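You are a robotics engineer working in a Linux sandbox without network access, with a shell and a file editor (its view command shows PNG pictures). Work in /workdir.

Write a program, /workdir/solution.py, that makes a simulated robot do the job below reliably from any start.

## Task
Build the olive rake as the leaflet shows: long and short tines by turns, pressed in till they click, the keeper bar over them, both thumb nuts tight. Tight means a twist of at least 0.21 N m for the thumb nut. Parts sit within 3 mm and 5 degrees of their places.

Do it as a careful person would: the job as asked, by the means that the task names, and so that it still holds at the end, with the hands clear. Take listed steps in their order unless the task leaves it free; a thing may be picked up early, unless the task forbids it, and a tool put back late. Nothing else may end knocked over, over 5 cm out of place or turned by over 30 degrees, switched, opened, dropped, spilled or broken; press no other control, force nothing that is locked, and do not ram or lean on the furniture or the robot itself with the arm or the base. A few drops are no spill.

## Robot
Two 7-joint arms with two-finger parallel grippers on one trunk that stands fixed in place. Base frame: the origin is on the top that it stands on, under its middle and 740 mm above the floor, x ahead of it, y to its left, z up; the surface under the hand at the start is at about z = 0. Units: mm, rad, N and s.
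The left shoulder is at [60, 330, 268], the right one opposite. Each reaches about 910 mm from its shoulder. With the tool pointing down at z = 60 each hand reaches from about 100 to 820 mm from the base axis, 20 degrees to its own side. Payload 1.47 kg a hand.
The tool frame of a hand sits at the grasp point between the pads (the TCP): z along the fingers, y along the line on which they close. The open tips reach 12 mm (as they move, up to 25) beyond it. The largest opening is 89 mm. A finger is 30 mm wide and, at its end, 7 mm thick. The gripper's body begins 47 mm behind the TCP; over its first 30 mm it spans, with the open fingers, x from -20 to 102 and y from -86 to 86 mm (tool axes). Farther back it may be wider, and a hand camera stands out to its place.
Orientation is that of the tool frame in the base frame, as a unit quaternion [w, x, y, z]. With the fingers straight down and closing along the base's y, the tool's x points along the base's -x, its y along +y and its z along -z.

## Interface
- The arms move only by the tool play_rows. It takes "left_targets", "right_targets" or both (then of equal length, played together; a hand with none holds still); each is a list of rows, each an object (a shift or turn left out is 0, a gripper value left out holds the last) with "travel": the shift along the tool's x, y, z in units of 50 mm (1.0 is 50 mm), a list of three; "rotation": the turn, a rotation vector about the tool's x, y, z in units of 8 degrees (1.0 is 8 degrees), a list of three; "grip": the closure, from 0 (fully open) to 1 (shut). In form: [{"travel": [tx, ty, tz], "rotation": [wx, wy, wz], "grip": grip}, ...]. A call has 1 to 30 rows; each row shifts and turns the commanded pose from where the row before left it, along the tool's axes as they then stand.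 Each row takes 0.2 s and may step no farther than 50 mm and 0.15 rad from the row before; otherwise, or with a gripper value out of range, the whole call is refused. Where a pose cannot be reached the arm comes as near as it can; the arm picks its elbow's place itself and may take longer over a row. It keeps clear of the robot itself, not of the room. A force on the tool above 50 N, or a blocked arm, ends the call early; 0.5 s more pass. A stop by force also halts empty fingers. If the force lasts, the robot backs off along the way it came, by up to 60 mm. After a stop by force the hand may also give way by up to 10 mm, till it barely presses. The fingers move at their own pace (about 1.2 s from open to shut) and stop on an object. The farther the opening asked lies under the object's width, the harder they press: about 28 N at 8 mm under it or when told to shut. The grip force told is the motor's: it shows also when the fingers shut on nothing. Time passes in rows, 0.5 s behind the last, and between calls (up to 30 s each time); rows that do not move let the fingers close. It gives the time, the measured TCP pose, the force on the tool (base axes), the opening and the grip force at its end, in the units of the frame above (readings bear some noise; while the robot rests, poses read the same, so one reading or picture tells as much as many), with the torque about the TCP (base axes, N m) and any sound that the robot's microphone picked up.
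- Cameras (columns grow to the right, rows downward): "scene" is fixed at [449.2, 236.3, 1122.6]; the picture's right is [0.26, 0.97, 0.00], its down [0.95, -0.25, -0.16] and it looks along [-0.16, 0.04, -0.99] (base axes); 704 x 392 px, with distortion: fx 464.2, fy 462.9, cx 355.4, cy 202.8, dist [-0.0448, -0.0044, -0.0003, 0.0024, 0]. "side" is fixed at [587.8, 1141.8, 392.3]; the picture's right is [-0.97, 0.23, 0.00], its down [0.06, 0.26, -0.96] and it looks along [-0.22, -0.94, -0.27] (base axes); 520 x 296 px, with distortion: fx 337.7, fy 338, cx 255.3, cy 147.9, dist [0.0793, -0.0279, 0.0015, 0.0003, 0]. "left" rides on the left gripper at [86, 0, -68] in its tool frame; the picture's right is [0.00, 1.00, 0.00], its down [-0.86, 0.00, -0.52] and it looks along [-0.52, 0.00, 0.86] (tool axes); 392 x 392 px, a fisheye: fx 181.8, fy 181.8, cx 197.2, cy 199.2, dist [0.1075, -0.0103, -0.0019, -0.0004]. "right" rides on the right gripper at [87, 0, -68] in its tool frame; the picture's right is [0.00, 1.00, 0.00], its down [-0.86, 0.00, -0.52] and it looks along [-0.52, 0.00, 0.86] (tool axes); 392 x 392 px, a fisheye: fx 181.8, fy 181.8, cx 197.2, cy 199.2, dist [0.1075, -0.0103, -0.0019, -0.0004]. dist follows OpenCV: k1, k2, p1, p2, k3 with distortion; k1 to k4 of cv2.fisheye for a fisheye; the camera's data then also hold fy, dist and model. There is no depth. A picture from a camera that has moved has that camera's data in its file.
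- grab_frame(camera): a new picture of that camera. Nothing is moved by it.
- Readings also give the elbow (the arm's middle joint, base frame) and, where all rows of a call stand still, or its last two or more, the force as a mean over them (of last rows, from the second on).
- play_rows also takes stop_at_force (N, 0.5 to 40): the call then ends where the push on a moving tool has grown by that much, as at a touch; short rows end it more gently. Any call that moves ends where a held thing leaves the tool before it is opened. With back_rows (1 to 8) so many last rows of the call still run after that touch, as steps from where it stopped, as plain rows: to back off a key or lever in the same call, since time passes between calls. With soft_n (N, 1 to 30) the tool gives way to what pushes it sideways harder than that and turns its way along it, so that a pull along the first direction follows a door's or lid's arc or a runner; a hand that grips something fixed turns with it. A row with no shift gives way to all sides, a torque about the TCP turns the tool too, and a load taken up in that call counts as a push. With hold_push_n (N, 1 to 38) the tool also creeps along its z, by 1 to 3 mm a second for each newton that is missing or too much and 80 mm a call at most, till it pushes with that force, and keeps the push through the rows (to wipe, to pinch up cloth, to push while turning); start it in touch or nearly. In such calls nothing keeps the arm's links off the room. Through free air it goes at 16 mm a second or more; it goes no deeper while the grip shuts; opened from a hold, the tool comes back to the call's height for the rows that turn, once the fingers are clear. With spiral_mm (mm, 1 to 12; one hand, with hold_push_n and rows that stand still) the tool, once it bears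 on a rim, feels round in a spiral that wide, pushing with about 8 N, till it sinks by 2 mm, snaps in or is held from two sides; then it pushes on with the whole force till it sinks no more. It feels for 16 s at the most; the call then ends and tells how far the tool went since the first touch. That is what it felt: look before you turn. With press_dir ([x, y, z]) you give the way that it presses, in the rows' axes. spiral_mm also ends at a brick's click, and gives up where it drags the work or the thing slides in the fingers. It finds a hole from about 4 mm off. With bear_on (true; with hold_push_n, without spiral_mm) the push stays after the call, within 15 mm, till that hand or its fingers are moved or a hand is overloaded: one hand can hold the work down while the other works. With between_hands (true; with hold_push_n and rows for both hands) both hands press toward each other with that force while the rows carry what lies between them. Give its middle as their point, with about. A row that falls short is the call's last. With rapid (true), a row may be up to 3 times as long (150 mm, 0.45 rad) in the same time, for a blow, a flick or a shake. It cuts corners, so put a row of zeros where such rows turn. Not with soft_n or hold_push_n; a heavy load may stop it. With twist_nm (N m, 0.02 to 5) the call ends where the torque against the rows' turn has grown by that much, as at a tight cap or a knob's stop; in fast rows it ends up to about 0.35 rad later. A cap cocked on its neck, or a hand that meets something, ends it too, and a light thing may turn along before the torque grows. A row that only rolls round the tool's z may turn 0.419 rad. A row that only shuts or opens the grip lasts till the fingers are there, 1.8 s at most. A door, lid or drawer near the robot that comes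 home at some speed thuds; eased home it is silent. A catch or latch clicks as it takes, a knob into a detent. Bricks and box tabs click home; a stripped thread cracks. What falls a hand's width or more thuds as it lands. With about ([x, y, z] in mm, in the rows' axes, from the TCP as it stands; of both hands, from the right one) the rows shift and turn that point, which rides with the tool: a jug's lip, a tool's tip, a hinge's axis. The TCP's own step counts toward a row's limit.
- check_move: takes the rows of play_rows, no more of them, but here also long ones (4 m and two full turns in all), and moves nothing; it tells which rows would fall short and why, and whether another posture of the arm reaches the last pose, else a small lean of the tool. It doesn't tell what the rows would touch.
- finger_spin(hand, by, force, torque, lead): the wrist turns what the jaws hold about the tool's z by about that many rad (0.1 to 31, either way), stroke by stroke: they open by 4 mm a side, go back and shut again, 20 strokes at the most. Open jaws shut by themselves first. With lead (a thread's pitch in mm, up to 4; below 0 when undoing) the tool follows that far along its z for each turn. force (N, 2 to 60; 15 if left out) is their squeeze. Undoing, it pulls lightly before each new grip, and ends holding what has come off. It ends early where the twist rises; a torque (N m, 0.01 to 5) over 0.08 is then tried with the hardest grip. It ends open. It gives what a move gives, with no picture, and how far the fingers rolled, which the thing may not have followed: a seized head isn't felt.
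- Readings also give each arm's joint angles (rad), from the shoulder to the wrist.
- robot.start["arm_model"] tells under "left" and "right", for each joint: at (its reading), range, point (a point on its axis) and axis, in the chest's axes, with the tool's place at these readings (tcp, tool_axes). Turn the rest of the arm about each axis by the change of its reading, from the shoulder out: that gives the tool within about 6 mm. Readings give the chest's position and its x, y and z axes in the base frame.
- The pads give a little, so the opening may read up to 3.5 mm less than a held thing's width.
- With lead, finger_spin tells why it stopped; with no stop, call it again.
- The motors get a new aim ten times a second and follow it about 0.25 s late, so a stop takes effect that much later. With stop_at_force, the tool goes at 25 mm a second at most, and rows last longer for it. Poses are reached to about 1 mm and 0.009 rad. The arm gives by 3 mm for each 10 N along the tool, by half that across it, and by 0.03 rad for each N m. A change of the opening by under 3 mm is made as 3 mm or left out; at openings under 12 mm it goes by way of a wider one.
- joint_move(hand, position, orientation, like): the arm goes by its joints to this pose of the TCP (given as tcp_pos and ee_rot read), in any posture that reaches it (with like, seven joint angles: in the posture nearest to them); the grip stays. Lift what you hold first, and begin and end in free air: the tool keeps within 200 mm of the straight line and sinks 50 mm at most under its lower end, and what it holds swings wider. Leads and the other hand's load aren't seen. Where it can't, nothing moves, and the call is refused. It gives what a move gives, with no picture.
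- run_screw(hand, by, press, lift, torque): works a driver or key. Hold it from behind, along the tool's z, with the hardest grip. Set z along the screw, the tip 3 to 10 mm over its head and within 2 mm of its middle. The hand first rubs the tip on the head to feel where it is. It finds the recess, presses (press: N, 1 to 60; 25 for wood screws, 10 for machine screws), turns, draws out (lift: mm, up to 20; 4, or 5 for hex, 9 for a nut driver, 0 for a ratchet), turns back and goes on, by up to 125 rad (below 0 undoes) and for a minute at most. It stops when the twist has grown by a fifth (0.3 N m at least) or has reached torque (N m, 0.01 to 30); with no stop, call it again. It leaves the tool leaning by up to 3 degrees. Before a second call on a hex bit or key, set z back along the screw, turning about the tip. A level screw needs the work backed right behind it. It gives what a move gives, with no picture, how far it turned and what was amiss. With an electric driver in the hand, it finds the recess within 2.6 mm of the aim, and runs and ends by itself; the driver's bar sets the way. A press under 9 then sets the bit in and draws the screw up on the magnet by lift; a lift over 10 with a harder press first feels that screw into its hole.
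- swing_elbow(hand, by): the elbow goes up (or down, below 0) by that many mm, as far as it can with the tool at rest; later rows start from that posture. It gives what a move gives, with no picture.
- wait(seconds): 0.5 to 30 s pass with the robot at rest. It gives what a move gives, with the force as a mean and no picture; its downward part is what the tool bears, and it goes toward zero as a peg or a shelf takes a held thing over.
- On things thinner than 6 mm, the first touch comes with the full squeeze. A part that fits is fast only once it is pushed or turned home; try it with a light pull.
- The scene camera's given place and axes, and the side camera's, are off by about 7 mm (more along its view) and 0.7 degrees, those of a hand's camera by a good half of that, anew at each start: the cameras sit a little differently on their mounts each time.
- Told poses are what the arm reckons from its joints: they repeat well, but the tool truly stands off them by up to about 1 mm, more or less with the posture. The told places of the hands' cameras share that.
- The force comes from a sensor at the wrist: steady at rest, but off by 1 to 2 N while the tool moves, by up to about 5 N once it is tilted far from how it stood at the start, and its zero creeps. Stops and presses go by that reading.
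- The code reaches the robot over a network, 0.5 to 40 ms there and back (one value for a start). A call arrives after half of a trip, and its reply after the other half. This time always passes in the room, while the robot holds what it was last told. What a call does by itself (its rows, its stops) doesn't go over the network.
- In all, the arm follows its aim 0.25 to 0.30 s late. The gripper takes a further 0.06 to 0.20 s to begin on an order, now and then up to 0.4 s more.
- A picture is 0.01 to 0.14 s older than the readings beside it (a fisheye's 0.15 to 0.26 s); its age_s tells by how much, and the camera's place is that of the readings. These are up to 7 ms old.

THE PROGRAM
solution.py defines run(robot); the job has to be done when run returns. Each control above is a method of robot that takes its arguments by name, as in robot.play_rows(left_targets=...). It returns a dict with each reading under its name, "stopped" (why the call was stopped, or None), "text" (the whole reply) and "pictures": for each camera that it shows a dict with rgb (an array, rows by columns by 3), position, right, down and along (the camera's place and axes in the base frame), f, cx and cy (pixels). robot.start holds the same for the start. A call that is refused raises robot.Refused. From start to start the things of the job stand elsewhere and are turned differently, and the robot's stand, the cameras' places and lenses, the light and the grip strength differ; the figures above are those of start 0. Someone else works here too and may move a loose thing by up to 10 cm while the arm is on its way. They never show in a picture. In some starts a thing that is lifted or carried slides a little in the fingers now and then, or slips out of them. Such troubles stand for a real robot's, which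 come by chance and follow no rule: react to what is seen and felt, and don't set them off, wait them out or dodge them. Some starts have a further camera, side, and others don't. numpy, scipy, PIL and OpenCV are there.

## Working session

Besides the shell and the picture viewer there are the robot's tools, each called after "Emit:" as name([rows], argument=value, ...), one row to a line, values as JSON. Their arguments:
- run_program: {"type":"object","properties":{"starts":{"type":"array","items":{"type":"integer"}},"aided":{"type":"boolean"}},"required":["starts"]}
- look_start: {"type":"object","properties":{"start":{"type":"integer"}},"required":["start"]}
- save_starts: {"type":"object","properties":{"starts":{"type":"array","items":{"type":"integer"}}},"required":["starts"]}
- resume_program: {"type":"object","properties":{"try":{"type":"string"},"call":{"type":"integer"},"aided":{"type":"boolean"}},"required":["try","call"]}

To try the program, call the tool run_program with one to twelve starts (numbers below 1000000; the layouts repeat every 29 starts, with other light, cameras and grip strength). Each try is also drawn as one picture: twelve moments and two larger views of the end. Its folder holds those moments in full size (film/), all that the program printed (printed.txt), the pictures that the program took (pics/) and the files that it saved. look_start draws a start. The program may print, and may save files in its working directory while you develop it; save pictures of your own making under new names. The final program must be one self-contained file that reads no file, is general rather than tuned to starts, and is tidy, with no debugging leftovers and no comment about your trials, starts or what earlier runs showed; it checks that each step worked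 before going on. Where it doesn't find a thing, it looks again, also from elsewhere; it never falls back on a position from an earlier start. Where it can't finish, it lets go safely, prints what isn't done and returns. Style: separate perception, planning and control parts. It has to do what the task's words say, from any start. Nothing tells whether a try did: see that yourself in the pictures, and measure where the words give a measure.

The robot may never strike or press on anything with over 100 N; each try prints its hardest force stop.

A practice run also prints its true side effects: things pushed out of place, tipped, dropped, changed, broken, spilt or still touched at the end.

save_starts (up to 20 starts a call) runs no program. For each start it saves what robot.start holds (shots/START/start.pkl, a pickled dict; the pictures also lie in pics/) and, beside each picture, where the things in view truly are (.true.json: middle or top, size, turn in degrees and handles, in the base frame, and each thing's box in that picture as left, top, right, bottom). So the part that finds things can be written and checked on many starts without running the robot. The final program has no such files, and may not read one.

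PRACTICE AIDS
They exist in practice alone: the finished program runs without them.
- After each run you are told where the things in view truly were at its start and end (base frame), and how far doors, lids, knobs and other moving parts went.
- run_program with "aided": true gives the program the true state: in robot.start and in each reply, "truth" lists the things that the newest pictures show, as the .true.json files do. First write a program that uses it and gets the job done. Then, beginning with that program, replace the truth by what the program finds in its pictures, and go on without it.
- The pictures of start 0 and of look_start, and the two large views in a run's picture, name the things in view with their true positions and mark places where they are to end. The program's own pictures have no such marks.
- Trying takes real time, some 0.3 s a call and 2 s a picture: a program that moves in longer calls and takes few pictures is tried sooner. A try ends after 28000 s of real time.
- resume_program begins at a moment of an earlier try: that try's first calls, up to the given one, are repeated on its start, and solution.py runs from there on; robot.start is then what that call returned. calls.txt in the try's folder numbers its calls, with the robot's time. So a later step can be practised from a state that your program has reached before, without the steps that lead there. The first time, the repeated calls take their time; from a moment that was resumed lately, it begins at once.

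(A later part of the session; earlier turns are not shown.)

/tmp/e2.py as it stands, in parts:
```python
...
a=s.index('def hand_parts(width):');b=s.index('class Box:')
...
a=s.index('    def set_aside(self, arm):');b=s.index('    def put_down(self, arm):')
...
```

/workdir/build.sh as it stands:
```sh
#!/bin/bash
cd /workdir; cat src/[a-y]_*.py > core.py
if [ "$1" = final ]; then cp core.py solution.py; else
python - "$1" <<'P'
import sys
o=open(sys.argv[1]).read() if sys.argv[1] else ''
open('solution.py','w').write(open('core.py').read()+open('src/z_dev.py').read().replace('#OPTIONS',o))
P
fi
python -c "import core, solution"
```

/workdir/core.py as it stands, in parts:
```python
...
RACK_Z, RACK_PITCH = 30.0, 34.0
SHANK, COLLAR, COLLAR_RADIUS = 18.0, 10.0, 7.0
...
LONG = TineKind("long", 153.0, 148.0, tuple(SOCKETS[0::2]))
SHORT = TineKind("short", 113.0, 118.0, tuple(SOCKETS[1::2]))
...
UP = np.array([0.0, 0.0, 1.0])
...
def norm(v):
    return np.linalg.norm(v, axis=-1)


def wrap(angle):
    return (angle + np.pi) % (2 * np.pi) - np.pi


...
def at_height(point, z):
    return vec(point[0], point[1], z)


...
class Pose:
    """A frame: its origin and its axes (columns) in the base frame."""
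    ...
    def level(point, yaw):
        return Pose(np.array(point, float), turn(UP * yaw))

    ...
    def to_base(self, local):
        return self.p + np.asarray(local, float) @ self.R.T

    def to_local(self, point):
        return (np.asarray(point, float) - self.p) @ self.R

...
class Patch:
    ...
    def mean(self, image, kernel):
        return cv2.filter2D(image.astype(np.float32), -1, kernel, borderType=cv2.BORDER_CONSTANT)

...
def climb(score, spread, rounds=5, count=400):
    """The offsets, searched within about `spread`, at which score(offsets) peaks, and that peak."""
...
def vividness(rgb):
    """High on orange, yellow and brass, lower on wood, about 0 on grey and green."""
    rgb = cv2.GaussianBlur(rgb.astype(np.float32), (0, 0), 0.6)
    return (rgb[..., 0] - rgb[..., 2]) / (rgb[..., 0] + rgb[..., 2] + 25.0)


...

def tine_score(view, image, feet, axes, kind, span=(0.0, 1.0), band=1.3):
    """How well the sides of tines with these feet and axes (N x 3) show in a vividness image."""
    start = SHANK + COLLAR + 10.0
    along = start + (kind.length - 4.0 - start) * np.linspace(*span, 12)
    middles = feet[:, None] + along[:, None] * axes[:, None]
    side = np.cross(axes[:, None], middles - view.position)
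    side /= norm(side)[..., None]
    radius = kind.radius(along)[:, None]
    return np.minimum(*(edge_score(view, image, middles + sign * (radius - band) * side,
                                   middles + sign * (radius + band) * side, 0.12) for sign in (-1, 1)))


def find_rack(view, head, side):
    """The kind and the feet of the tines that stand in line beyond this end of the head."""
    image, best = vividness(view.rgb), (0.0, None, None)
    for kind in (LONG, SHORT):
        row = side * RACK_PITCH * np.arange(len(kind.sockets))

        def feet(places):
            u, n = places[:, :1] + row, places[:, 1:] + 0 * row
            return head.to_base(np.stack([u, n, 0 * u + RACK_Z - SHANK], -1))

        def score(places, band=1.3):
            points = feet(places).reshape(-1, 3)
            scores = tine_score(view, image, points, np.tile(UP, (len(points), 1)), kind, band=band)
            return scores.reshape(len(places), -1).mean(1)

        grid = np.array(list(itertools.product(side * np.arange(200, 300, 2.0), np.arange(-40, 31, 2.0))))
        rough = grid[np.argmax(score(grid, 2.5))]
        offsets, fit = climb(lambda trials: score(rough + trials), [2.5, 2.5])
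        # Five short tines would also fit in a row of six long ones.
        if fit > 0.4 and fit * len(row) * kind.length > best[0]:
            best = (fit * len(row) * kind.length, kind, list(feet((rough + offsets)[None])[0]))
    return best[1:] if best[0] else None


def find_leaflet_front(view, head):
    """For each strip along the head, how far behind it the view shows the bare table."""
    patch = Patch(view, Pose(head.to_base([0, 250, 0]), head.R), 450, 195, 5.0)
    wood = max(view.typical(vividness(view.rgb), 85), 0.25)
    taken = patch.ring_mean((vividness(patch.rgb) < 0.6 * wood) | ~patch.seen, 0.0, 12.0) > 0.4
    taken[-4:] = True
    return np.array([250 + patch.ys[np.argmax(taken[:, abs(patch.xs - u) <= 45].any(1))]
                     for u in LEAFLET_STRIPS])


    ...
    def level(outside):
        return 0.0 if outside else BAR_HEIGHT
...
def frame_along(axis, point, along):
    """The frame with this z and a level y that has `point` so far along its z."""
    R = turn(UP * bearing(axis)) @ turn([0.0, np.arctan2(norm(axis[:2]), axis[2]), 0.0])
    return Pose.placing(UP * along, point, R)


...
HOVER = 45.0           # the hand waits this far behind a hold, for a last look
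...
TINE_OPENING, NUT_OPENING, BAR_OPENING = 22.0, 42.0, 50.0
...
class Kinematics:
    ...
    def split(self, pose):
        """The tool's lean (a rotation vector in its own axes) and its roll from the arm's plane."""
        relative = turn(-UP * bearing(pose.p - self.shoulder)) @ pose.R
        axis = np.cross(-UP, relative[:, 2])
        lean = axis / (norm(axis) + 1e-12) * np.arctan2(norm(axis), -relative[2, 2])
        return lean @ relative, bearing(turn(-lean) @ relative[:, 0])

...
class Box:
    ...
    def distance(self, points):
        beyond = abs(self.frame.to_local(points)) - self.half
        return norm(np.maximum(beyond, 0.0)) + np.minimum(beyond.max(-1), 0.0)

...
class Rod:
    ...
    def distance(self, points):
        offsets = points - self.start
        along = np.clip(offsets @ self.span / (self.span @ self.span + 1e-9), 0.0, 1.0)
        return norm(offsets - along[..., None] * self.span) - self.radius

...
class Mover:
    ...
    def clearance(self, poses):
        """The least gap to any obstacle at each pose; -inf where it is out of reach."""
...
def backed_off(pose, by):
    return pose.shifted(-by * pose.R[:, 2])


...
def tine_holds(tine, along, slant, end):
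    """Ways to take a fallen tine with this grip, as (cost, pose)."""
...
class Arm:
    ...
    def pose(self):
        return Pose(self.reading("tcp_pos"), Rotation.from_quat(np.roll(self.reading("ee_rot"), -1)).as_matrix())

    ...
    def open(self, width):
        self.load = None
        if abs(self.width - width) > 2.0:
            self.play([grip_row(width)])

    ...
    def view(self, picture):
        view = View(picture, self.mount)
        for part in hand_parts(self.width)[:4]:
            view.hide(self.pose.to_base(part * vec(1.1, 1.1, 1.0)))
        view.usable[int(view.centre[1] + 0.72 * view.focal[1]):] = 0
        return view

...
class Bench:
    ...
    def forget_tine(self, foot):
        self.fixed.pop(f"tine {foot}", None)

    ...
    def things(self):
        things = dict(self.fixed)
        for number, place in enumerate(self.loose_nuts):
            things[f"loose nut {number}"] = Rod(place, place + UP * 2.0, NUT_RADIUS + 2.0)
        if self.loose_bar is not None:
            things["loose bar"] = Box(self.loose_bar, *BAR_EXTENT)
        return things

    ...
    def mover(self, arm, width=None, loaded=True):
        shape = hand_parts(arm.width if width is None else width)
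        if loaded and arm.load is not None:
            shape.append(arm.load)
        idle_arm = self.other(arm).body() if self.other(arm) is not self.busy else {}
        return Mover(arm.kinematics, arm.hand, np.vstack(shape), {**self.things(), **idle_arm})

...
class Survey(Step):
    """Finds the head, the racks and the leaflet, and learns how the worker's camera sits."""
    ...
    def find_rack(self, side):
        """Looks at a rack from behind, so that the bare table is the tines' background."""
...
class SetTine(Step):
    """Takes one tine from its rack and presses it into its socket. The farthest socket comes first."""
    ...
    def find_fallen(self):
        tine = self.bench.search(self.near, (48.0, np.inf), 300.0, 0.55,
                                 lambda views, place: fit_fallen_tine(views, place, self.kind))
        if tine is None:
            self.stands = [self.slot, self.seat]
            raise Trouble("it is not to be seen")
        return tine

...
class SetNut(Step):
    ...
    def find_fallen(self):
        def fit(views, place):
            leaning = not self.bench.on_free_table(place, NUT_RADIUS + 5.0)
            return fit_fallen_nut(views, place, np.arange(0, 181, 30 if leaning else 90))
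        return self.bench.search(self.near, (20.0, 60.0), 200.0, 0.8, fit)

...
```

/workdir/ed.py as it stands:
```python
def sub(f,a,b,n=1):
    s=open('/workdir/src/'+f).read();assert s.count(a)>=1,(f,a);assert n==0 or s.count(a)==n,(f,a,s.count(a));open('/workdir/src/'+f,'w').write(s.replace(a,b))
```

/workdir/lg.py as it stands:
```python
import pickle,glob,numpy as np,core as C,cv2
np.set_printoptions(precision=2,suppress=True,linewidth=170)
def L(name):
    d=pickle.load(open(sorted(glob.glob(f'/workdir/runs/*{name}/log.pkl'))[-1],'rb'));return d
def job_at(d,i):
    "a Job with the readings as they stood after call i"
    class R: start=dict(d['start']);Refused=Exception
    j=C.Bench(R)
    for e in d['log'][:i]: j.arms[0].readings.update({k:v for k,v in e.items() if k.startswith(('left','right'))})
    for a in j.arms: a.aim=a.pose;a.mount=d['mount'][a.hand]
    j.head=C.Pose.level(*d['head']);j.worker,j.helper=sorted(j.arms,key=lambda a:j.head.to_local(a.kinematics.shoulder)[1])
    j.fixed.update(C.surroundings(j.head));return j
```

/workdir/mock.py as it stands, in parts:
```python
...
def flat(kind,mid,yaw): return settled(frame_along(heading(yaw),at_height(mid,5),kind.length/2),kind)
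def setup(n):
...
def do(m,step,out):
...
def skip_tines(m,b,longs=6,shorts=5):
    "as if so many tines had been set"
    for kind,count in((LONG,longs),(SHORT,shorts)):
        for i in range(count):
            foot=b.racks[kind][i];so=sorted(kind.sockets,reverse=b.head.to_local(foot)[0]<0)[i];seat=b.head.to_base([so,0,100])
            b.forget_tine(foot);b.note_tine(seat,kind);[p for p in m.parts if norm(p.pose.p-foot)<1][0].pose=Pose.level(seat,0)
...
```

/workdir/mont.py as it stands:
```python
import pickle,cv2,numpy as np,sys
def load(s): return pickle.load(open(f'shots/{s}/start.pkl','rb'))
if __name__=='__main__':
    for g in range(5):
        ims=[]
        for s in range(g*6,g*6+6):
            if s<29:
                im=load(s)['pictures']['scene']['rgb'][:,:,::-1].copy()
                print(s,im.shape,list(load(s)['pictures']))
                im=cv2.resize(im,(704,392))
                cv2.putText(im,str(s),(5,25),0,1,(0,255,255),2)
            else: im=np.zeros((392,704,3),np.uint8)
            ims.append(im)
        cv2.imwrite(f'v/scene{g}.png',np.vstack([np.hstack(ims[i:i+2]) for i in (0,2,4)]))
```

```bash
cd /workdir && cat > mock2.py <<'E'
from mock import *
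rng=np.random.default_rng(int(sys.argv[1]))
for trial in range(int(sys.argv[2])):
    n=int(rng.choice([0,1,2,4]));m,b=setup(n);out=[];do(m,Survey(b),out);out=[]
    k=int(rng.integers(11));kind,i=(LONG,k) if k<6 else (SHORT,k-6)
    skip_tines(m,b,min(k,6),max(k-6,0))
    st=SetTine(b,kind,i);st.slot=b.racks[kind][i];so=sorted(kind.sockets,reverse=b.head.to_local(st.slot)[0]<0)[i];st.seat=b.head.to_base([so,0,100]);b.forget_tine(st.slot)
    p=[p for p in m.parts if norm(p.pose.p-st.slot)<1][0];u0=b.head.to_local(st.slot)[0]
    while True:
        u=rng.uniform(min(u0,so)-60,max(u0,so)+60);nn=rng.normal(-90,55);yaw=rng.uniform(0,7) if rng.random()<.5 else b.head.yaw+np.pi*rng.integers(2)+rng.normal(0,.15)
        p.pose=flat(kind,b.head.to_base([u,nn,0]),yaw);pts=p.pose.to_base(p.outline)
        if min(t.distance(pts).min() for t in b.fixed.values())>4.5: break
    st.near=b.head.to_base([u,-100,0])
    ok=do(m,st,out);print(n,st.name,round(u),round(nn),round(np.degrees(wrap(yaw-b.head.yaw))),*out,flush=True)
E
export OMP_NUM_THREADS=1 OPENBLAS_NUM_THREADS=1; (timeout 560 python mock2.py 1 30 > v/m_a.txt 2>&1 & timeout 560 python mock2.py 2 30 > v/m_b.txt 2>&1; wait); cat v/m_a.txt v/m_b.txt | cut -c1-200
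```

```text
1 long tine 6 -71 -72 4 184/cpu15['w[-260. -105.]']
1 long tine 4 -163 -131 176 111
0 long tine 5 -374 -106 -120 103
0 short tine 3 173 -113 164 106/s18/cpu9
4 long tine 5 -41 -54 -179 FAILED 306/cpu44['no hand can get at it', 'no hand can get at it', 'no hand can get at it', 'no hand can get at it', 'no hand can get at it', 'no hand can get at it', 'no ha
1 long tine 6 -111 -128 112 207/cpu16['w[-260. -105.]']
2 short tine 1 82 -88 14 160/cpu17['w[ 220. -105.]']
2 long tine 1 71 -135 176 102
1 long tine 1 -292 -75 -10 115
4 long tine 3 -230 -113 -74 FAILED 577/cpu40['no hand can get at it', 'no hand can get at it', 'no hand can get at it', 'no hand can get at it', 'no hand can get at it', 'no hand can get at it', 'no h
4 short tine 3 182 -107 -47 111/cpu10
4 long tine 5 -162 -60 -8 207/s7/cpu15['w[ 260. -185.]']
1 long tine 4 -175 -72 -9 124
4 short tine 5 221 -180 87 103/cpu11
4 long tine 3 9 -85 20 162/cpu11['w[ 260. -185.]']
0 short tine 3 115 -132 -152 114/cpu10
4 short tine 1 -97 -96 -13 138/cpu22
0 long tine 6 -208 -86 0 203/s21/cpu15['w[-180. -225.]']
0 short tine 1 130 -94 -165 133/cpu8
0 short tine 5 45 -105 -172 134/cpu12
0 long tine 1 -157 -97 -170 FAILED 325/cpu26['no hand can get at it', 'no hand can get at it', 'no hand can get at it', 'no hand can get at it', 'no hand can get at it', 'no hand can get at it', 'no h
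0 long tine 6 -313 -102 -166 106
4 short tine 5 209 -135 -2 109/cpu11
2 short tine 5 422 -54 -89 108/cpu12
4 short tine 3 -32 -148 -47 FAILED 350/cpu65['no hand can get at it', 'no hand can get at it', 'no hand can get at it', 'no hand can get at it', 'no hand can get at it', 'no hand can get at it', 'no h
4 short tine 4 146 -99 174 115/cpu11
4 short tine 1 35 -164 -168 FAILED 546/cpu59['it did not come between the ', 'it did not come between the ', 'it did not come between the ', 'it did not come between the ', 'it did not come between th
4 long tine 1 17 -135 -128 FAILED 370/cpu28['no hand can get at it', 'no hand can get at it', 'no hand can get at it', 'no hand can get at it', 'no hand can get at it', 'no hand can get at it', 'no ha
0 long tine 6 -221 -89 2 204/s21/cpu15['w[-180. -225.]']
2 long tine 3 -175 -53 171 255/s14/cpu23['w[ 140. -185.]', 'w[ 140. -265.]', 'w[ 140. -145.]']["it can't be taken by its tip"]
0 long tine 2 -93 -139 141 255/cpu14['w[-180. -225.]', 'w[-180. -265.]']
0 short tine 3 297 -139 92 104/cpu10
2 short tine 3 331 -106 3 107/cpu11
0 long tine 2 -310 -129 -30 187/cpu10['w[-180. -225.]']
2 long tine 2 -200 -185 -46 FAILED 348/cpu32['no hand can get at it', 'no hand can get at it', 'no hand can get at it', 'no hand can get at it', 'no hand can get at it', 'no hand can get at it', 'no h
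4 short tine 3 54 -86 3 185/s7/cpu20['w[ 220. -145.]']
```

```bash
cd /workdir && cat > mock3.py <<'E'
from mock import *
def prep(n,k,u,nn,yaw):
    m,b=setup(n);out=[];do(m,Survey(b),out)
    kind,i=(LONG,k) if k<6 else (SHORT,k-6)
    skip_tines(m,b,min(k,6),max(k-6,0))
    st=SetTine(b,kind,i);st.slot=b.racks[kind][i];so=sorted(kind.sockets,reverse=b.head.to_local(st.slot)[0]<0)[i];st.seat=b.head.to_base([so,0,100]);b.forget_tine(st.slot)
    p=[p for p in m.parts if norm(p.pose.p-st.slot)<1][0]
    p.pose=flat(kind,b.head.to_base([u,nn,0]),b.head.yaw+np.radians(yaw));st.near=b.head.to_base([u,-100,0])
    return m,b,st,p
if __name__=='__main__':
  for c in [(4,4,-41,-54,-179),(4,2,-230,-113,-74),(0,0,-157,-97,-170),(4,8,-32,-148,-47),(4,6,35,-164,-168),(4,0,17,-135,-128),(2,1,-200,-185,-46)]:
    m,b,st,p=prep(*c);t=st.find_fallen();pts=p.pose.to_base(p.outline)
    print(c,'shoulder',b.head.to_local(b.worker.kinematics.shoulder).round(),'bar',b.head.to_local(b.loose_bar.p).round(),round(np.degrees(wrap(2*(b.loose_bar.yaw-b.head.yaw))/2)),sorted([(round(t.distance(pts).min()),k[:12]) for k,t in b.things().items()])[:3])
    for arm in b.arms:
        H=[(g,pose) for g in itertools.product(np.linspace(48,st.kind.length-20,4),(-25,0,25,50),(0.,np.pi)) for _,pose in tine_holds(t,*g)]
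        mv=b.mover(arm,TINE_OPENING);g=np.minimum(*(mv.clearance([backed_off(p,by) for _,p in H]) for by in(0,HOVER)))
        print('  ',arm is b.worker,len(H),np.isfinite(g).sum(),np.sort(g)[-3:],(g>.5).sum())
E
export OMP_NUM_THREADS=1 OPENBLAS_NUM_THREADS=1; python mock3.py
```

```text
(4, 4, -41, -54, -179) shoulder [ -24. -331.  268.] bar [ -56. -152.    0.] 5 [(8, 'jig plate'), (25, 'jig ring'), (27, 'jig post -15')]
   False 160 133 [-5.47 -5.47 -5.47] 0
   True 160 133 [-7.25 -7.25 -7.25] 0
(4, 2, -230, -113, -74) shoulder [ -24. -331.  268.] bar [ -56. -152.    0.] 5 [(-4, 'loose bar'), (7, 'long rack'), (23, 'mast foot')]
   False 160 138 [-0.18 -0.1  -0.1 ] 0
   True 160 109 [-2.33 -1.61 -0.58] 0
(0, 0, -157, -97, -170) shoulder [ 124. -331.  268.] bar [-279. -166.    0.] 24 [(-6, 'loose bar'), (39, 'jig plate'), (61, 'jig post -15')]
   True 160 146 [-1.24 -0.77 -0.77] 0
   False 160 36 [-5.54 -5.54 -4.11] 0
(4, 8, -32, -148, -47) shoulder [ -24. -331.  268.] bar [ -56. -152.    0.] 5 [(-6, 'loose bar'), (62, 'jig plate'), (81, 'right flange')]
   False 148 108 [-0.3 -0.3 -0.3] 0
   True 148 52 [-0.3 -0.3 -0.3] 0
(4, 6, 35, -164, -168) shoulder [ -24. -331.  268.] bar [ -56. -152.    0.] 5 [(-3, 'loose bar'), (91, 'right flange'), (105, 'right pedest')]
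   False 148 126 [-1.68 -1.68 -1.68] 0
   True 148 51 [-3.13 -1.25  0.58] 1
(4, 0, 17, -135, -128) shoulder [ -24. -331.  268.] bar [ -56. -152.    0.] 5 [(-5, 'loose bar'), (30, 'jig plate'), (59, "head's neck")]
   False 160 148 [-0.16 -0.16 -0.16] 0
   True 160 51 [-0.3 -0.3 -0.3] 0
(2, 1, -200, -185, -46) shoulder [-124. -331.  268.] bar [-137. -182.    0.] 1 [(-6, 'loose bar'), (30, 'right flange'), (44, 'right pedest')]
   False 160 103 [0.25 0.25 0.25] 0
   True 160 34 [-1.22  0.03  0.03] 0
```

```bash
cd /workdir && cat > t32.py <<'E'
from lg import *
import os
out=[]
for f in sorted(glob.glob('runs/02*/log.pkl')):
    try: d=pickle.load(open(f,'rb'))
    except Exception as e: print(f,e);continue
    if d['head'] is None: continue
    H=C.Pose.level(*d['head']);fresh=False;s=int(f.split('start')[1].split('/')[0])
    for n in d['notes']:
        if n[1]=='print' and 'slipped' in n[2]: fresh=True;at=d['log'][n[0]-1];name=n[2].split(':')[0]
        if fresh and n[1] in('fit_fallen_tine','fit_fallen_nut') and n[2] is not None:
            fresh=False;p,R=n[2];h=[h for h in C.HANDS if h+'_targets' in at['kw']][0]
            out.append((s,name,H.to_local(p),R[:,2]@H.R,H.to_local(at[h+'_tcp_pos'])))
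            print(f[5:16],name,H.to_local(at[h+'_tcp_pos']).round(),'->',H.to_local(p).round(),(R[:,2]@H.R).round(2))
pickle.dump(out,open('v/drops.pkl','wb'))
E
python t32.py | grep tine
```

```text
Traceback (most recent call last):
  File "/workdir/t32.py", line 9, in <module>
    for n in d['notes']:
             ~^^^^^^^^^
KeyError: 'notes'
```

```bash
cd /workdir && sed -i "s/d\['notes'\]/d.get('notes',[])/" t32.py && python t32.py | sort -k2,3 -s | cut -c1-120
```

```text
026_start14 keeper bar [-151. -255.  334.] -> [ 258. -154.    0.] [0. 0. 1.]
023_start1/ long tine 3 [-182.  -34.  192.] -> [-237.  -25.   31.] [0.76 0.03 0.65]
023_start1/ long tine 4 [-22. -45. 289.] -> [ -9. -72.   8.] [ 0.32 -0.95 -0.03]
023_start1/ long tine 5 [-66. -76. 257.] -> [-66. -68.   0.] [-0.05  0.38  0.92]
023_start1/ long tine 6 [-110.  -45.  291.] -> [-85. -90.   8.] [ 0.67 -0.74 -0.03]
023_start3/ long tine 2 [ 67.   0. 290.] -> [  48. -169.    8.] [-0.91  0.42 -0.03]
023_start3/ long tine 3 [-18. -67. 193.] -> [-44. -60.   8.] [ 0.98 -0.2  -0.03]
023_start3/ long tine 3 [135. -96.  80.] -> [-11. -65.   8.] [ 0.98 -0.18 -0.03]
023_start3/ long tine 4 [-22. -45. 291.] -> [-15. -71.   8.] [ 0.07 -1.   -0.03]
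023_start3/ long tine 5 [-262.  -33.  193.] -> [-303.  -22.   39.] [ 1.   -0.04 -0.06]
023_start3/ long tine 6 [-321.  -29.  193.] -> [-379. -104.    8.] [ 0.85 -0.53 -0.03]
023_start4/ long tine 1 [110. -75. 257.] -> [112. -79.   1.] [-0.02  0.01  1.  ]
023_start4/ long tine 3 [ 22.  -0. 289.] -> [ 37. -56.   3.] [ 0.49 -0.86  0.14]
023_start4/ long tine 6 [-239.  -47.  193.] -> [-278.  -57.    8.] [ 0.91 -0.41 -0.03]
023_start6/ long tine 1 [111. -44. 290.] -> [113. -75.   0.] [-0.04 -1.    0.07]
023_start6/ long tine 2 [ 67.  -0. 289.] -> [ 83. -52.   8.] [ 0.55 -0.84 -0.03]
023_start6/ long tine 5 [-262.  -34.  192.] -> [-264.  -46.    8.] [ 1.   -0.09 -0.03]
025_start2/ long tine 2 [-109.  -75.  194.] -> [-139.  -78.    8.] [ 0.99 -0.09 -0.03]
026_start11 long tine 2 [-106.  -76.  193.] -> [-125.  -75.    8.] [ 0.99  0.13 -0.03]
026_start12 long tine 3 [ 23. -46. 290.] -> [ 203. -148.    8.] [-0.47 -0.88 -0.03]
026_start13 long tine 1 [110. -75. 274.] -> [ 160. -112.    8.] [ 0.37  0.93 -0.03]
026_start14 long tine 1 [-201.  -60.  194.] -> [-197.  -55.    8.] [ 0.7  -0.71 -0.03]
026_start14 long tine 1 [-83. -76. 193.] -> [-121.  -80.    8.] [ 0.97 -0.26 -0.03]
026_start14 long tine 1 [ -32. -153.   89.] -> [-71. -93.   8.] [ 0.56 -0.82 -0.03]
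026_start14 long tine 2 [-230.  -43.  192.] -> [-268.  -10.   20.] [-0.01 -0.    1.  ]
026_start14 long tine 3 [  3. -71. 192.] -> [-37. -60.   8.] [ 0.99 -0.12 -0.03]
026_start14 long tine 5 [-66. -76. 291.] -> [  78. -284.    8.] [ 0.49  0.87 -0.03]
026_start14 long tine 5 [ 155. -149.  139.] -> [  92. -256.    8.] [ 0.52  0.86 -0.03]
026_start14 long tine 5 [ 167. -132.  140.] -> [ 101. -246.    8.] [ 0.52  0.85 -0.03]
026_start14 long tine 6 [-110.  -45.  290.] -> [  44. -335.    8.] [ 0.46  0.89 -0.03]
026_start15 long tine 2 [-189.  -76.  193.] -> [-209.  -51.    8.] [ 0.92 -0.39 -0.03]
026_start15 long tine 2 [-62. -76. 193.] -> [-86. -75.   8.] [ 1.    0.02 -0.03]
026_start16 long tine 4 [-21. -45. 290.] -> [-24. -55.   0.] [-0.63  0.24  0.74]
026_start16 long tine 5 [-66. -75. 257.] -> [-33. -48.   8.] [ 0.78 -0.63 -0.03]
026_start16 long tine 5 [-219. -143.  280.] -> [-117. -142.    8.] [-1.    0.01 -0.03]
026_start16 long tine 5 [-312.  -75.  319.] -> [-363.  -68.    8.] [-0.99  0.14 -0.03]
026_start9/ long tine 4 [-60. -66. 192.] -> [-99. -56.   8.] [ 0.98 -0.2  -0.03]
023_start1/ short tine 4 [ 44.  -0. 290.] -> [-40. 175.   8.] [ 0.94 -0.34 -0.05]
023_start3/ short tine 5 [ 89.  -1. 289.] -> [ 81. -95.   8.] [ 0.14 -0.99 -0.05]
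023_start6/ short tine 1 [-88. -76. 248.] -> [-99. -87.   8.] [-0.55 -0.83 -0.05]
025_start2/ short tine 5 [ 87. -75. 258.] -> [ 85. -75.   0.] [0.03 0.02 1.  ]
026_start11 short tine 1 [-88. -60. 290.] -> [-97. -57.   8.] [-1.    0.04 -0.05]
026_start11 short tine 1 [-239. -101.  320.] -> [-207.  -90.    8.] [-0.99 -0.16 -0.05]
026_start11 short tine 1 [-168.  -76.  162.] -> [-188.  -72.    8.] [ 0.95 -0.3  -0.05]
026_start12 short tine 5 [ 87. -45. 290.] -> [ 74. -30.  23.] [-0.88 -0.42 -0.21]
026_start12 short tine 5 [-29. -80. 159.] -> [ 56. -79.   8.] [-0.99 -0.09 -0.05]
026_start13 short tine 3 [  0. -44. 290.] -> [  2. -76.   8.] [-0.84 -0.53 -0.05]
026_start13 short tine 3 [ -35. -110.   90.] -> [ -2. -81.   8.] [-0.89 -0.45 -0.05]
026_start13 short tine 3 [ 108. -125.  319.] -> [  72. -119.    8.] [-0.97  0.24 -0.05]
026_start13 short tine 5 [265. -49. 163.] -> [ 297. -120.    8.] [-0.94 -0.33 -0.05]
026_start14 short tine 2 [-44. -45. 289.] -> [ -38. -115.    8.] [ 0.02 -1.   -0.05]
026_start14 short tine 3 [204. -69. 162.] -> [243. -52.   8.] [-0.69 -0.72 -0.05]
026_start14 short tine 3 [-168. -127.  320.] -> [-169. -137.    8.] [-0.8  -0.6  -0.05]
026_start14 short tine 3 [-262. -203.  320.] -> [-321. -259.    8.] [-0.79 -0.61 -0.05]
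026_start14 short tine 3 [  0. -74. 206.] -> [ 19. -86.   8.] [ 0.79 -0.61 -0.05]
026_start14 short tine 3 [ -51. -148.   79.] -> [-144. -155.    8.] [ 1.    0.05 -0.05]
026_start14 short tine 4 [ 44.   0. 289.] -> [  -3. -121.    8.] [ 0.92 -0.38 -0.05]
026_start14 short tine 4 [   3. -175.   89.] -> [  -1. -137.    8.] [ 0.32 -0.95 -0.05]
026_start14 short tine 4 [  16. -188.   79.] -> [  -3. -127.    8.] [ 0.31 -0.95 -0.05]
026_start15 short tine 1 [ 71. -75. 162.] -> [-84. -76.   8.] [ 1.    0.01 -0.05]
026_start15 short tine 4 [ 44. -45. 289.] -> [-83. -90.   8.] [ 1.    0.08 -0.05]
026_start16 short tine 5 [208. -69. 163.] -> [239. -55.   8.] [-0.96 -0.27 -0.05]
026_start18 short tine 1 [-11. -76. 163.] -> [ 32. -77.   8.] [-1.    0.08 -0.05]
026_start9/ short tine 4 [267. -42. 162.] -> [317. -82.   8.] [-1.    0.02 -0.05]
025_start10 thumb nut 1 [299.  23.  81.] -> [298.  32.   0.] [0. 0. 1.]
025_start10 thumb nut 1 [-32. -54. 320.] -> [ 304. -193.    0.] [0. 0. 1.]
025_start2/ thumb nut 1 [-67. -95.  74.] -> [-12. -96.   0.] [0. 0. 1.]
025_start2/ thumb nut 1 [-151.   -1.  179.] -> [ 285. -165.    0.] [0. 0. 1.]
025_start21 thumb nut 1 [-152.  -16.  216.] -> [-169. -201.    0.] [0. 0. 1.]
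025_start21 thumb nut 2 [306.  47.  83.] -> [261.  39.  16.] [-0.  0. -1.]
025_start21 thumb nut 2 [-174. -136.  319.] -> [  46. -344.    0.] [0. 0. 1.]
025_start7/ thumb nut 1 [ 210. -168.  182.] -> [ 279. -154.   16.] [-0. -0. -1.]
025_start7/ thumb nut 2 [284. -58.  81.] -> [323. -46.   0.] [0. 0. 1.]
025_start7/ thumb nut 1 [ 259. -145.  220.] -> [323. -45.  16.] [-0.  0. -1.]
026_start11 thumb nut 1 [-153.   -2.  213.] -> [ 180. -200.    0.] [0. 0. 1.]
026_start12 thumb nut 1 [ 221. -106.  334.] -> [ 217. -165.    0.] [0. 0. 1.]
026_start13 thumb nut 1 [195. -99.  74.] -> [ 210. -149.   16.] [ 0.  0. -1.]
026_start13 thumb nut 2 [222. -75.  93.] -> [230. -77.   0.] [0. 0. 1.]
026_start14 thumb nut 1 [ 262. -163.   83.] -> [ 223. -139.   16.] [-0.  0. -1.]
026_start14 thumb nut 1 [ 203. -127.   87.] -> [ 185. -127.   16.] [-0.  0. -1.]
026_start14 thumb nut 1 [ 146. -122.   90.] -> [ 169. -117.   16.] [-0. -0. -1.]
026_start14 thumb nut 2 [  82. -137.   90.] -> [150. -80.  16.] [-0.  0. -1.]
026_start14 thumb nut 2 [ -95. -136.   78.] -> [-111. -142.   16.] [-0.  0. -1.]
026_start16 thumb nut 1 [ 137. -103.   90.] -> [152. -58.  16.] [-0.  0. -1.]
026_start16 thumb nut 2 [ 263. -108.   71.] -> [ 287. -104.    0.] [0. 0. 1.]
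026_start16 thumb nut 2 [ 34. -92.  89.] -> [  57. -128.   16.] [-0.  0. -1.]
026_start16 thumb nut 2 [-161. -142.   76.] -> [-129. -120.   16.] [-0.  0. -1.]
026_start16 thumb nut 2 [-200. -146.   63.] -> [-193. -145.    0.] [0. 0. 1.]
026_start9/ thumb nut 1 [-153.   -1.  216.] -> [ 251. -106.    0.] [0. 0. 1.]
026_start9/ thumb nut 2 [151. -63. 215.] -> [152. -93.   0.] [0. 0. 1.]
```

```bash
cd /workdir && cat > mock4.py <<'E'
from mock3 import *
import pickle
D=[d for d in pickle.load(open('v/drops.pkl','rb')) if 'tine' in d[1]]
idx=list(range(int(sys.argv[1]),len(D),2)) if sys.argv[1] in '01' and len(sys.argv)==2 else list(map(int,sys.argv[2:]))
for j in idx:
    s,name,foot,axis,_=D[j];k=int(name[-1])-1+6*('short' in name)
    m,b,st,p=prep(s,k,0,0,0);p.pose=frame_along(b.head.R@axis,b.head.to_base(foot),0.);st.near=at_height(p.pose.p,0);st.attempts=3
    if p.pose.to_base(p.outline)[:,2].min()>=8 or axis[2]>.99: continue
    out=[];do(m,st,out);print(j,s,name,foot.round(),axis.round(2),out[0][:130],flush=True)
E
export OMP_NUM_THREADS=1 OPENBLAS_NUM_THREADS=1; (timeout 570 python mock4.py 0 > v/m_a.txt 2>&1 & timeout 570 python mock4.py 1 > v/m_b.txt 2>&1; wait); sort -n v/m_a.txt v/m_b.txt | cut -c1-200
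```

```text
1 1 long tine 4 [ -9. -72.   8.] [ 0.32 -0.95 -0.03] 182/cpu12['w[-260. -105.]']
2 1 long tine 5 [-66. -68.   0.] [-0.05  0.38  0.92] FAILED 172['it is not to be seen', 'it does not stand in its hol', 'it does not stand in its hol']
3 1 long tine 6 [-85. -90.   8.] [ 0.67 -0.74 -0.03] 191/cpu15['w[-260. -105.]']
4 1 short tine 4 [-40. 175.   8.] [ 0.94 -0.34 -0.05] FAILED 171/cpu9['it is not to be seen', 'it does not stand in its hol', 'it does not stand in its hol']
5 3 long tine 2 [  48. -169.    8.] [-0.91  0.42 -0.03] 181/cpu10['w[-340. -185.]']
6 3 long tine 3 [-44. -60.   8.] [ 0.98 -0.2  -0.03] 130
7 3 long tine 3 [-11. -65.   8.] [ 0.98 -0.18 -0.03] 127
8 3 long tine 4 [-15. -71.   8.] [ 0.07 -1.   -0.03] 207/cpu13['w[-260. -105.]']
10 3 long tine 6 [-379. -104.    8.] [ 0.85 -0.53 -0.03] 115/cpu8
11 3 short tine 5 [ 81. -95.   8.] [ 0.14 -0.99 -0.05] 212/cpu23['w[-260. -105.]']
13 4 long tine 3 [ 37. -56.   3.] [ 0.49 -0.86  0.14] 114/cpu9
14 4 long tine 6 [-278.  -57.    8.] [ 0.91 -0.41 -0.03] 209/s22/cpu20['w[ 260. -185.]']
15 6 long tine 1 [113. -75.   0.] [-0.04 -1.    0.07] 67
16 6 long tine 2 [ 83. -52.   8.] [ 0.55 -0.84 -0.03] 92
17 6 long tine 5 [-264.  -46.    8.] [ 1.   -0.09 -0.03] 259/s38/cpu27['w[ 140. -185.]', 'w[ 180. -265.]', 'w[ 300. -225.]']["it can't be taken by its tip"]
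18 6 short tine 1 [-99. -87.   8.] [-0.55 -0.83 -0.05] 179/cpu17['w[ 180. -265.]']
19 2 long tine 2 [-139.  -78.    8.] [ 0.99 -0.09 -0.03] 116
21 11 long tine 2 [-125.  -75.    8.] [ 0.99  0.13 -0.03] 165/cpu10['w[-380. -225.]']
22 11 short tine 1 [-97. -57.   8.] [-1.    0.04 -0.05] 162/cpu17['w[-380. -225.]']
23 11 short tine 1 [-207.  -90.    8.] [-0.99 -0.16 -0.05] 118/cpu9
24 11 short tine 1 [-188.  -72.    8.] [ 0.95 -0.3  -0.05] 114/cpu9
25 12 long tine 3 [ 203. -148.    8.] [-0.47 -0.88 -0.03] 96
26 12 short tine 5 [ 74. -30.  23.] [-0.88 -0.42 -0.21] 118/cpu12
27 12 short tine 5 [ 56. -79.   8.] [-0.99 -0.09 -0.05] 112/cpu12
28 13 long tine 1 [ 160. -112.    8.] [ 0.37  0.93 -0.03] 136/cpu9['w[ 180. -185.]']
29 13 short tine 3 [  2. -76.   8.] [-0.84 -0.53 -0.05] 189/cpu19['w[ 140. -185.]']
30 13 short tine 3 [ -2. -81.   8.] [-0.89 -0.45 -0.05] 189/cpu20['w[ 140. -185.]']
31 13 short tine 3 [  72. -119.    8.] [-0.97  0.24 -0.05] 125/cpu11
32 13 short tine 5 [ 297. -120.    8.] [-0.94 -0.33 -0.05] 88/cpu11
33 14 long tine 1 [-197.  -55.    8.] [ 0.7  -0.71 -0.03] 122
34 14 long tine 1 [-121.  -80.    8.] [ 0.97 -0.26 -0.03] 126
35 14 long tine 1 [-71. -93.   8.] [ 0.56 -0.82 -0.03] 202/cpu9['w[-140. -185.]']
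37 14 long tine 3 [-37. -60.   8.] [ 0.99 -0.12 -0.03] 209/cpu12['w[-140. -185.]']
38 14 long tine 5 [  78. -284.    8.] [ 0.49  0.87 -0.03] 123
39 14 long tine 5 [  92. -256.    8.] [ 0.52  0.86 -0.03] 137/cpu8
40 14 long tine 5 [ 101. -246.    8.] [ 0.52  0.85 -0.03] 103
41 14 long tine 6 [  44. -335.    8.] [ 0.46  0.89 -0.03] 122/cpu8
42 14 short tine 2 [ -38. -115.    8.] [ 0.02 -1.   -0.05] 212/cpu18['w[-140. -185.]']
43 14 short tine 3 [243. -52.   8.] [-0.69 -0.72 -0.05] 194/cpu19['w[-140. -185.]']
44 14 short tine 3 [-169. -137.    8.] [-0.8  -0.6  -0.05] 136/cpu11
45 14 short tine 3 [-321. -259.    8.] [-0.79 -0.61 -0.05] 148/cpu11
46 14 short tine 3 [ 19. -86.   8.] [ 0.79 -0.61 -0.05] 290/cpu29['w[-140. -185.]', 'w[-180. -185.]']
47 14 short tine 3 [-144. -155.    8.] [ 1.    0.05 -0.05] 212/cpu19['w[-140. -185.]']
48 14 short tine 4 [  -3. -121.    8.] [ 0.92 -0.38 -0.05] 222/s14/cpu21['w[-140. -185.]']
49 14 short tine 4 [  -1. -137.    8.] [ 0.32 -0.95 -0.05] 219/cpu21['w[-140. -185.]']
50 14 short tine 4 [  -3. -127.    8.] [ 0.31 -0.95 -0.05] 214/cpu20['w[-140. -185.]']
51 15 long tine 2 [-209.  -51.    8.] [ 0.92 -0.39 -0.03] 121
52 15 long tine 2 [-86. -75.   8.] [ 1.    0.02 -0.03] 177/cpu9['w[-220. -105.]']
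53 15 short tine 1 [-84. -76.   8.] [ 1.    0.01 -0.05] 177/cpu16['w[-260. -105.]']
54 15 short tine 4 [-83. -90.   8.] [ 1.    0.08 -0.05] 118/s10/cpu10
55 16 long tine 4 [-24. -55.   0.] [-0.63  0.24  0.74] FAILED 189['it is not to be seen', 'it does not stand in its hol', 'it does not stand in its hol']
56 16 long tine 5 [-33. -48.   8.] [ 0.78 -0.63 -0.03] 178/cpu13['w[-220. -185.]']
57 16 long tine 5 [-117. -142.    8.] [-1.    0.01 -0.03] 103
58 16 long tine 5 [-363.  -68.    8.] [-0.99  0.14 -0.03] 183/cpu14['w[-340. -145.]']
59 16 short tine 5 [239. -55.   8.] [-0.96 -0.27 -0.05] 116/cpu11
60 18 short tine 1 [ 32. -77.   8.] [-1.    0.08 -0.05] 185/cpu16['w[-180. -265.]']
61 9 long tine 4 [-99. -56.   8.] [ 0.98 -0.2  -0.03] 108
62 9 short tine 4 [317. -82.   8.] [-1.    0.02 -0.05] 177/cpu22['w[-180. -225.]']
```

```bash
cd /workdir && cat > t33.py <<'E'
from lg import *
import sys
from core import *
def scores(view,head,side):
    image=vividness(view.rgb);out=[]
    for kind in (LONG,SHORT):
        row = side * RACK_PITCH * np.arange(len(kind.sockets))
        def feet(places):
            u, n = places[:, :1] + row, places[:, 1:] + 0 * row
            return head.to_base(np.stack([u, n, 0 * u + RACK_Z - SHANK], -1))
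        def each(places,band=1.3):
            points = feet(places).reshape(-1, 3)
            return tine_score(view, image, points, np.tile(UP, (len(points), 1)), kind, band=band).reshape(len(places), -1)
        grid = np.array(list(itertools.product(side * np.arange(200, 300, 2.0), np.arange(-40, 31, 2.0))))
        rough = grid[np.argmax(each(grid, 2.5).mean(1))]
        o, fit = climb(lambda t: each(rough + t).mean(1), [2.5, 2.5])
        out.append((kind.name,(rough+o).round(1),round(fit,2),each((rough+o)[None])[0].round(1)))
    return out
if __name__=='__main__':
  for f in sorted(glob.glob('runs/02[3-6]*/log.pkl')):
    d=pickle.load(open(f,'rb'))
    for i,e in enumerate(d['log'][:150]):
        if e['call']=='grab_frame' and 'find_rack' in e['stack']:
            j=job_at(d,i);v=j.worker.view(e['pictures'][j.worker.hand]);side=np.sign(j.head.to_local(v.position)[0])
            s=scores(v,j.head,side);print(f[5:16],i,*[f'{a[0]} {b[0]:.0f} {b[1]:.0f} {c} min{d.min()}' for a,b,c,d in s])
E
python t33.py
```

```text
023_start1/ 31 l -235 -10 0.95 min0.9 s -269 -10 0.96 min1.0
023_start1/ 35 l 242 -9 0.5 min-0.0 s 242 -9 0.9 min0.9
023_start3/ 32 l -235 -9 0.92 min0.9 s -269 -9 0.93 min0.9
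023_start3/ 36 l 242 -9 0.46 min-0.0 s 242 -9 0.86 min0.8
023_start4/ 31 l -236 -10 0.96 min0.9 s -271 -10 0.97 min1.0
023_start4/ 35 l 242 -7 0.53 min-0.0 s 242 -8 0.92 min0.8
023_start6/ 31 l -235 -10 0.95 min0.9 s -269 -10 0.95 min0.9
023_start6/ 35 l 243 -9 0.53 min-0.0 s 242 -9 0.93 min0.9
024_start1/ 35 l -235 -10 0.96 min0.9 s -269 -10 0.96 min1.0
024_start1/ 39 l 242 -9 0.49 min-0.0 s 242 -9 0.91 min0.9
024_start3/ 35 l -235 -10 0.92 min0.9 s -269 -10 0.92 min0.9
024_start3/ 39 l 243 -8 0.47 min-0.0 s 242 -9 0.88 min0.8
024_start4/ 33 l -237 -11 0.96 min0.9 s -271 -11 0.97 min1.0
024_start4/ 37 l 242 -8 0.53 min-0.0 s 243 -8 0.93 min0.9
024_start6/ 32 l -235 -10 0.95 min0.9 s -269 -10 0.95 min0.9
024_start6/ 36 l 242 -9 0.53 min0.0 s 242 -9 0.93 min0.9
025_start10 33 l -235 -10 0.95 min0.9 s -269 -10 0.95 min0.9
025_start10 37 l 209 -9 0.51 min0.1 s 243 -9 0.89 min0.8
025_start2/ 33 l -235 -10 0.95 min0.9 s -269 -10 0.96 min1.0
025_start2/ 37 l 242 -9 0.51 min-0.0 s 242 -9 0.93 min0.9
025_start21 32 l -235 -10 0.96 min1.0 s -269 -10 0.96 min1.0
025_start21 36 l 242 -9 0.51 min-0.0 s 243 -9 0.91 min0.9
025_start7/ 34 l -235 -10 0.93 min0.9 s -269 -10 0.93 min0.9
025_start7/ 38 l 243 -7 0.46 min-0.1 s 243 -7 0.86 min0.8
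026_start11 35 l -235 -10 0.93 min0.9 s -269 -11 0.94 min0.9
026_start11 39 l 242 -8 0.49 min0.0 s 242 -9 0.88 min0.8
026_start12 33 l -235 -10 0.94 min0.9 s -269 -10 0.94 min0.9
026_start12 37 l 242 -9 0.52 min0.0 s 242 -9 0.91 min0.9
026_start13 33 l -235 -10 0.96 min0.9 s -269 -10 0.96 min0.9
026_start13 38 l 243 -9 0.51 min-0.0 s 242 -10 0.93 min0.9
026_start14 33 l -235 -10 0.96 min0.9 s -269 -10 0.96 min1.0
026_start14 38 l 243 -8 0.51 min-0.0 s 242 -9 0.92 min0.9
026_start15 36 l -235 -10 0.96 min0.9 s -269 -10 0.96 min0.9
026_start15 40 l 242 -8 0.49 min-0.0 s 242 -8 0.88 min0.8
026_start16 36 l -235 -10 0.96 min0.9 s -269 -10 0.97 min1.0
026_start16 41 l 243 -9 0.55 min-0.0 s 242 -9 0.93 min0.9
026_start16 77 l -234 -10 0.96 min1.0 s -268 -10 0.97 min1.0
026_start16 82 l 242 -9 0.52 min-0.0 s 242 -9 0.93 min0.9
026_start18 32 l -235 -11 0.96 min1.0 s -269 -11 0.96 min1.0
026_start18 37 l 242 -8 0.49 min-0.0 s 242 -8 0.9 min0.8
026_start9/ 33 l -235 -10 0.92 min0.9 s -235 -10 0.92 min0.9
026_start9/ 37 l 242 -10 0.49 min-0.0 s 243 -9 0.86 min0.8
```

```bash
cd /workdir && cat > /tmp/e.py <<'E'
from ed import *
s=open('src/c_find.py').read()
a=s.index('def find_rack');b=s.index('def find_leaflet_front')
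s=s[:a]+'''def find_rack(view, head, side):
    """The kind and the feet of the tines that stand in line beyond this end of the head, or None."""
    image = vividness(view.rgb)
    for kind in (LONG, SHORT):      # five short tines would also fit in a row of six long ones
        row = side * RACK_PITCH * np.arange(len(kind.sockets))

        def feet(places):
            u, n = places[:, :1] + row, places[:, 1:] + 0 * row
            return head.to_base(np.stack([u, n, 0 * u + RACK_Z - SHANK], -1))

        def scores(places, band=1.3):
            points = feet(places).reshape(-1, 3)
            axes = np.tile(UP, (len(points), 1))
            return tine_score(view, image, points, axes, kind, band).reshape(len(places), -1)

        grid = np.array(list(itertools.product(side * np.arange(200, 300, 2.0), np.arange(-40, 31, 2.0))))
        rough = grid[np.argmax(scores(grid, 2.5).mean(1))]
        place = rough + climb(lambda trials: scores(rough + trials).mean(1), [2.5, 2.5])[0]
        if scores(place[None]).min() > 0.45:
            return kind, list(feet(place[None])[0])
    return None


'''+s[b:]
open('src/c_find.py','w').write(s)
sub('c_find.py','kind, span=(0.0, 1.0), band=1.3):','kind, band):')
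sub('c_find.py','''    start = SHANK + COLLAR + 10.0
    along = start + (kind.length - 4.0 - start) * np.linspace(*span, 12)
''','''    along = np.linspace(SHANK + COLLAR + 10.0, kind.length - 4.0, 12)
''')
E
PYTHONPATH=. python /tmp/e.py && grep -n "tine_score" src/*.py && ./build.sh final && cat > /tmp/t.py <<'E'
from lg import *
from core import *
for f in sorted(glob.glob('runs/02[5-6]*/log.pkl')):
    d=pickle.load(open(f,'rb'));o=[]
    for i,e in enumerate(d['log'][:150]):
        if e['call']=='grab_frame' and 'find_rack' in e['stack']:
            j=job_at(d,i);v=j.worker.view(e['pictures'][j.worker.hand]);side=np.sign(j.head.to_local(v.position)[0]);r=find_rack(v,j.head,side)
            o.append(r and (r[0].name,j.head.to_local(r[1][0]).round(1)[:2]))
    print(f[5:16],o)
E
PYTHONPATH=. python /tmp/t.py; ./build.sh; cp -r src keep/src_028
```

```text
src/c_find.py:29:def tine_score(view, image, feet, axes, kind, band):
src/c_find.py:53:            return tine_score(view, image, points, axes, kind, band).reshape(len(places), -1)Traceback (most recent call last):
  File "/tmp/t.py", line 1, in <module>
    from lg import *
  File "/workdir/lg.py", line 1, in <module>
    import pickle,glob,numpy as np,core as C,cv2
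  File "/workdir/core.py", line 11, in <module>
    import cv2
ModuleNotFoundError: No module named 'cv2'
```

```bash
cd /workdir && PYTHONPATH=.:$PYTHONPATH python /tmp/t.py; ./build.sh
```

```text
025_start10 [('long', array([-234.9,  -10.1])), ('short', array([242.7,  -9.1]))]
025_start2/ [('long', array([-234.9,   -9.8])), ('short', array([241.7,  -9.2]))]
025_start21 [('long', array([-235.2,  -10.4])), ('short', array([242.6,  -8.9]))]
025_start7/ [('long', array([-235.1,  -10.4])), ('short', array([243.2,  -7.4]))]
026_start11 [('long', array([-234.7,  -10.4])), ('short', array([241.9,  -8.8]))]
026_start12 [('long', array([-234.7,  -10.3])), ('short', array([241.8,  -8.9]))]
026_start13 [('long', array([-235.2,   -9.7])), ('short', array([242.1,  -9.9]))]
026_start14 [('long', array([-235.1,   -9.8])), ('short', array([242. ,  -9.2]))]
026_start15 [('long', array([-234.7,  -10.3])), ('short', array([241.8,  -8.4]))]
026_start16 [('long', array([-235.1,  -10.2])), ('short', array([242.4,  -8.9])), ('long', array([-234.4,  -10.2])), ('short', array([242.5,  -8.8]))]
026_start18 [('long', array([-234.6,  -10.6])), ('short', array([242.3,  -8.1]))]
026_start9/ [('long', array([-234.7,   -9.8])), ('short', array([242.7,  -9.2]))]
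```

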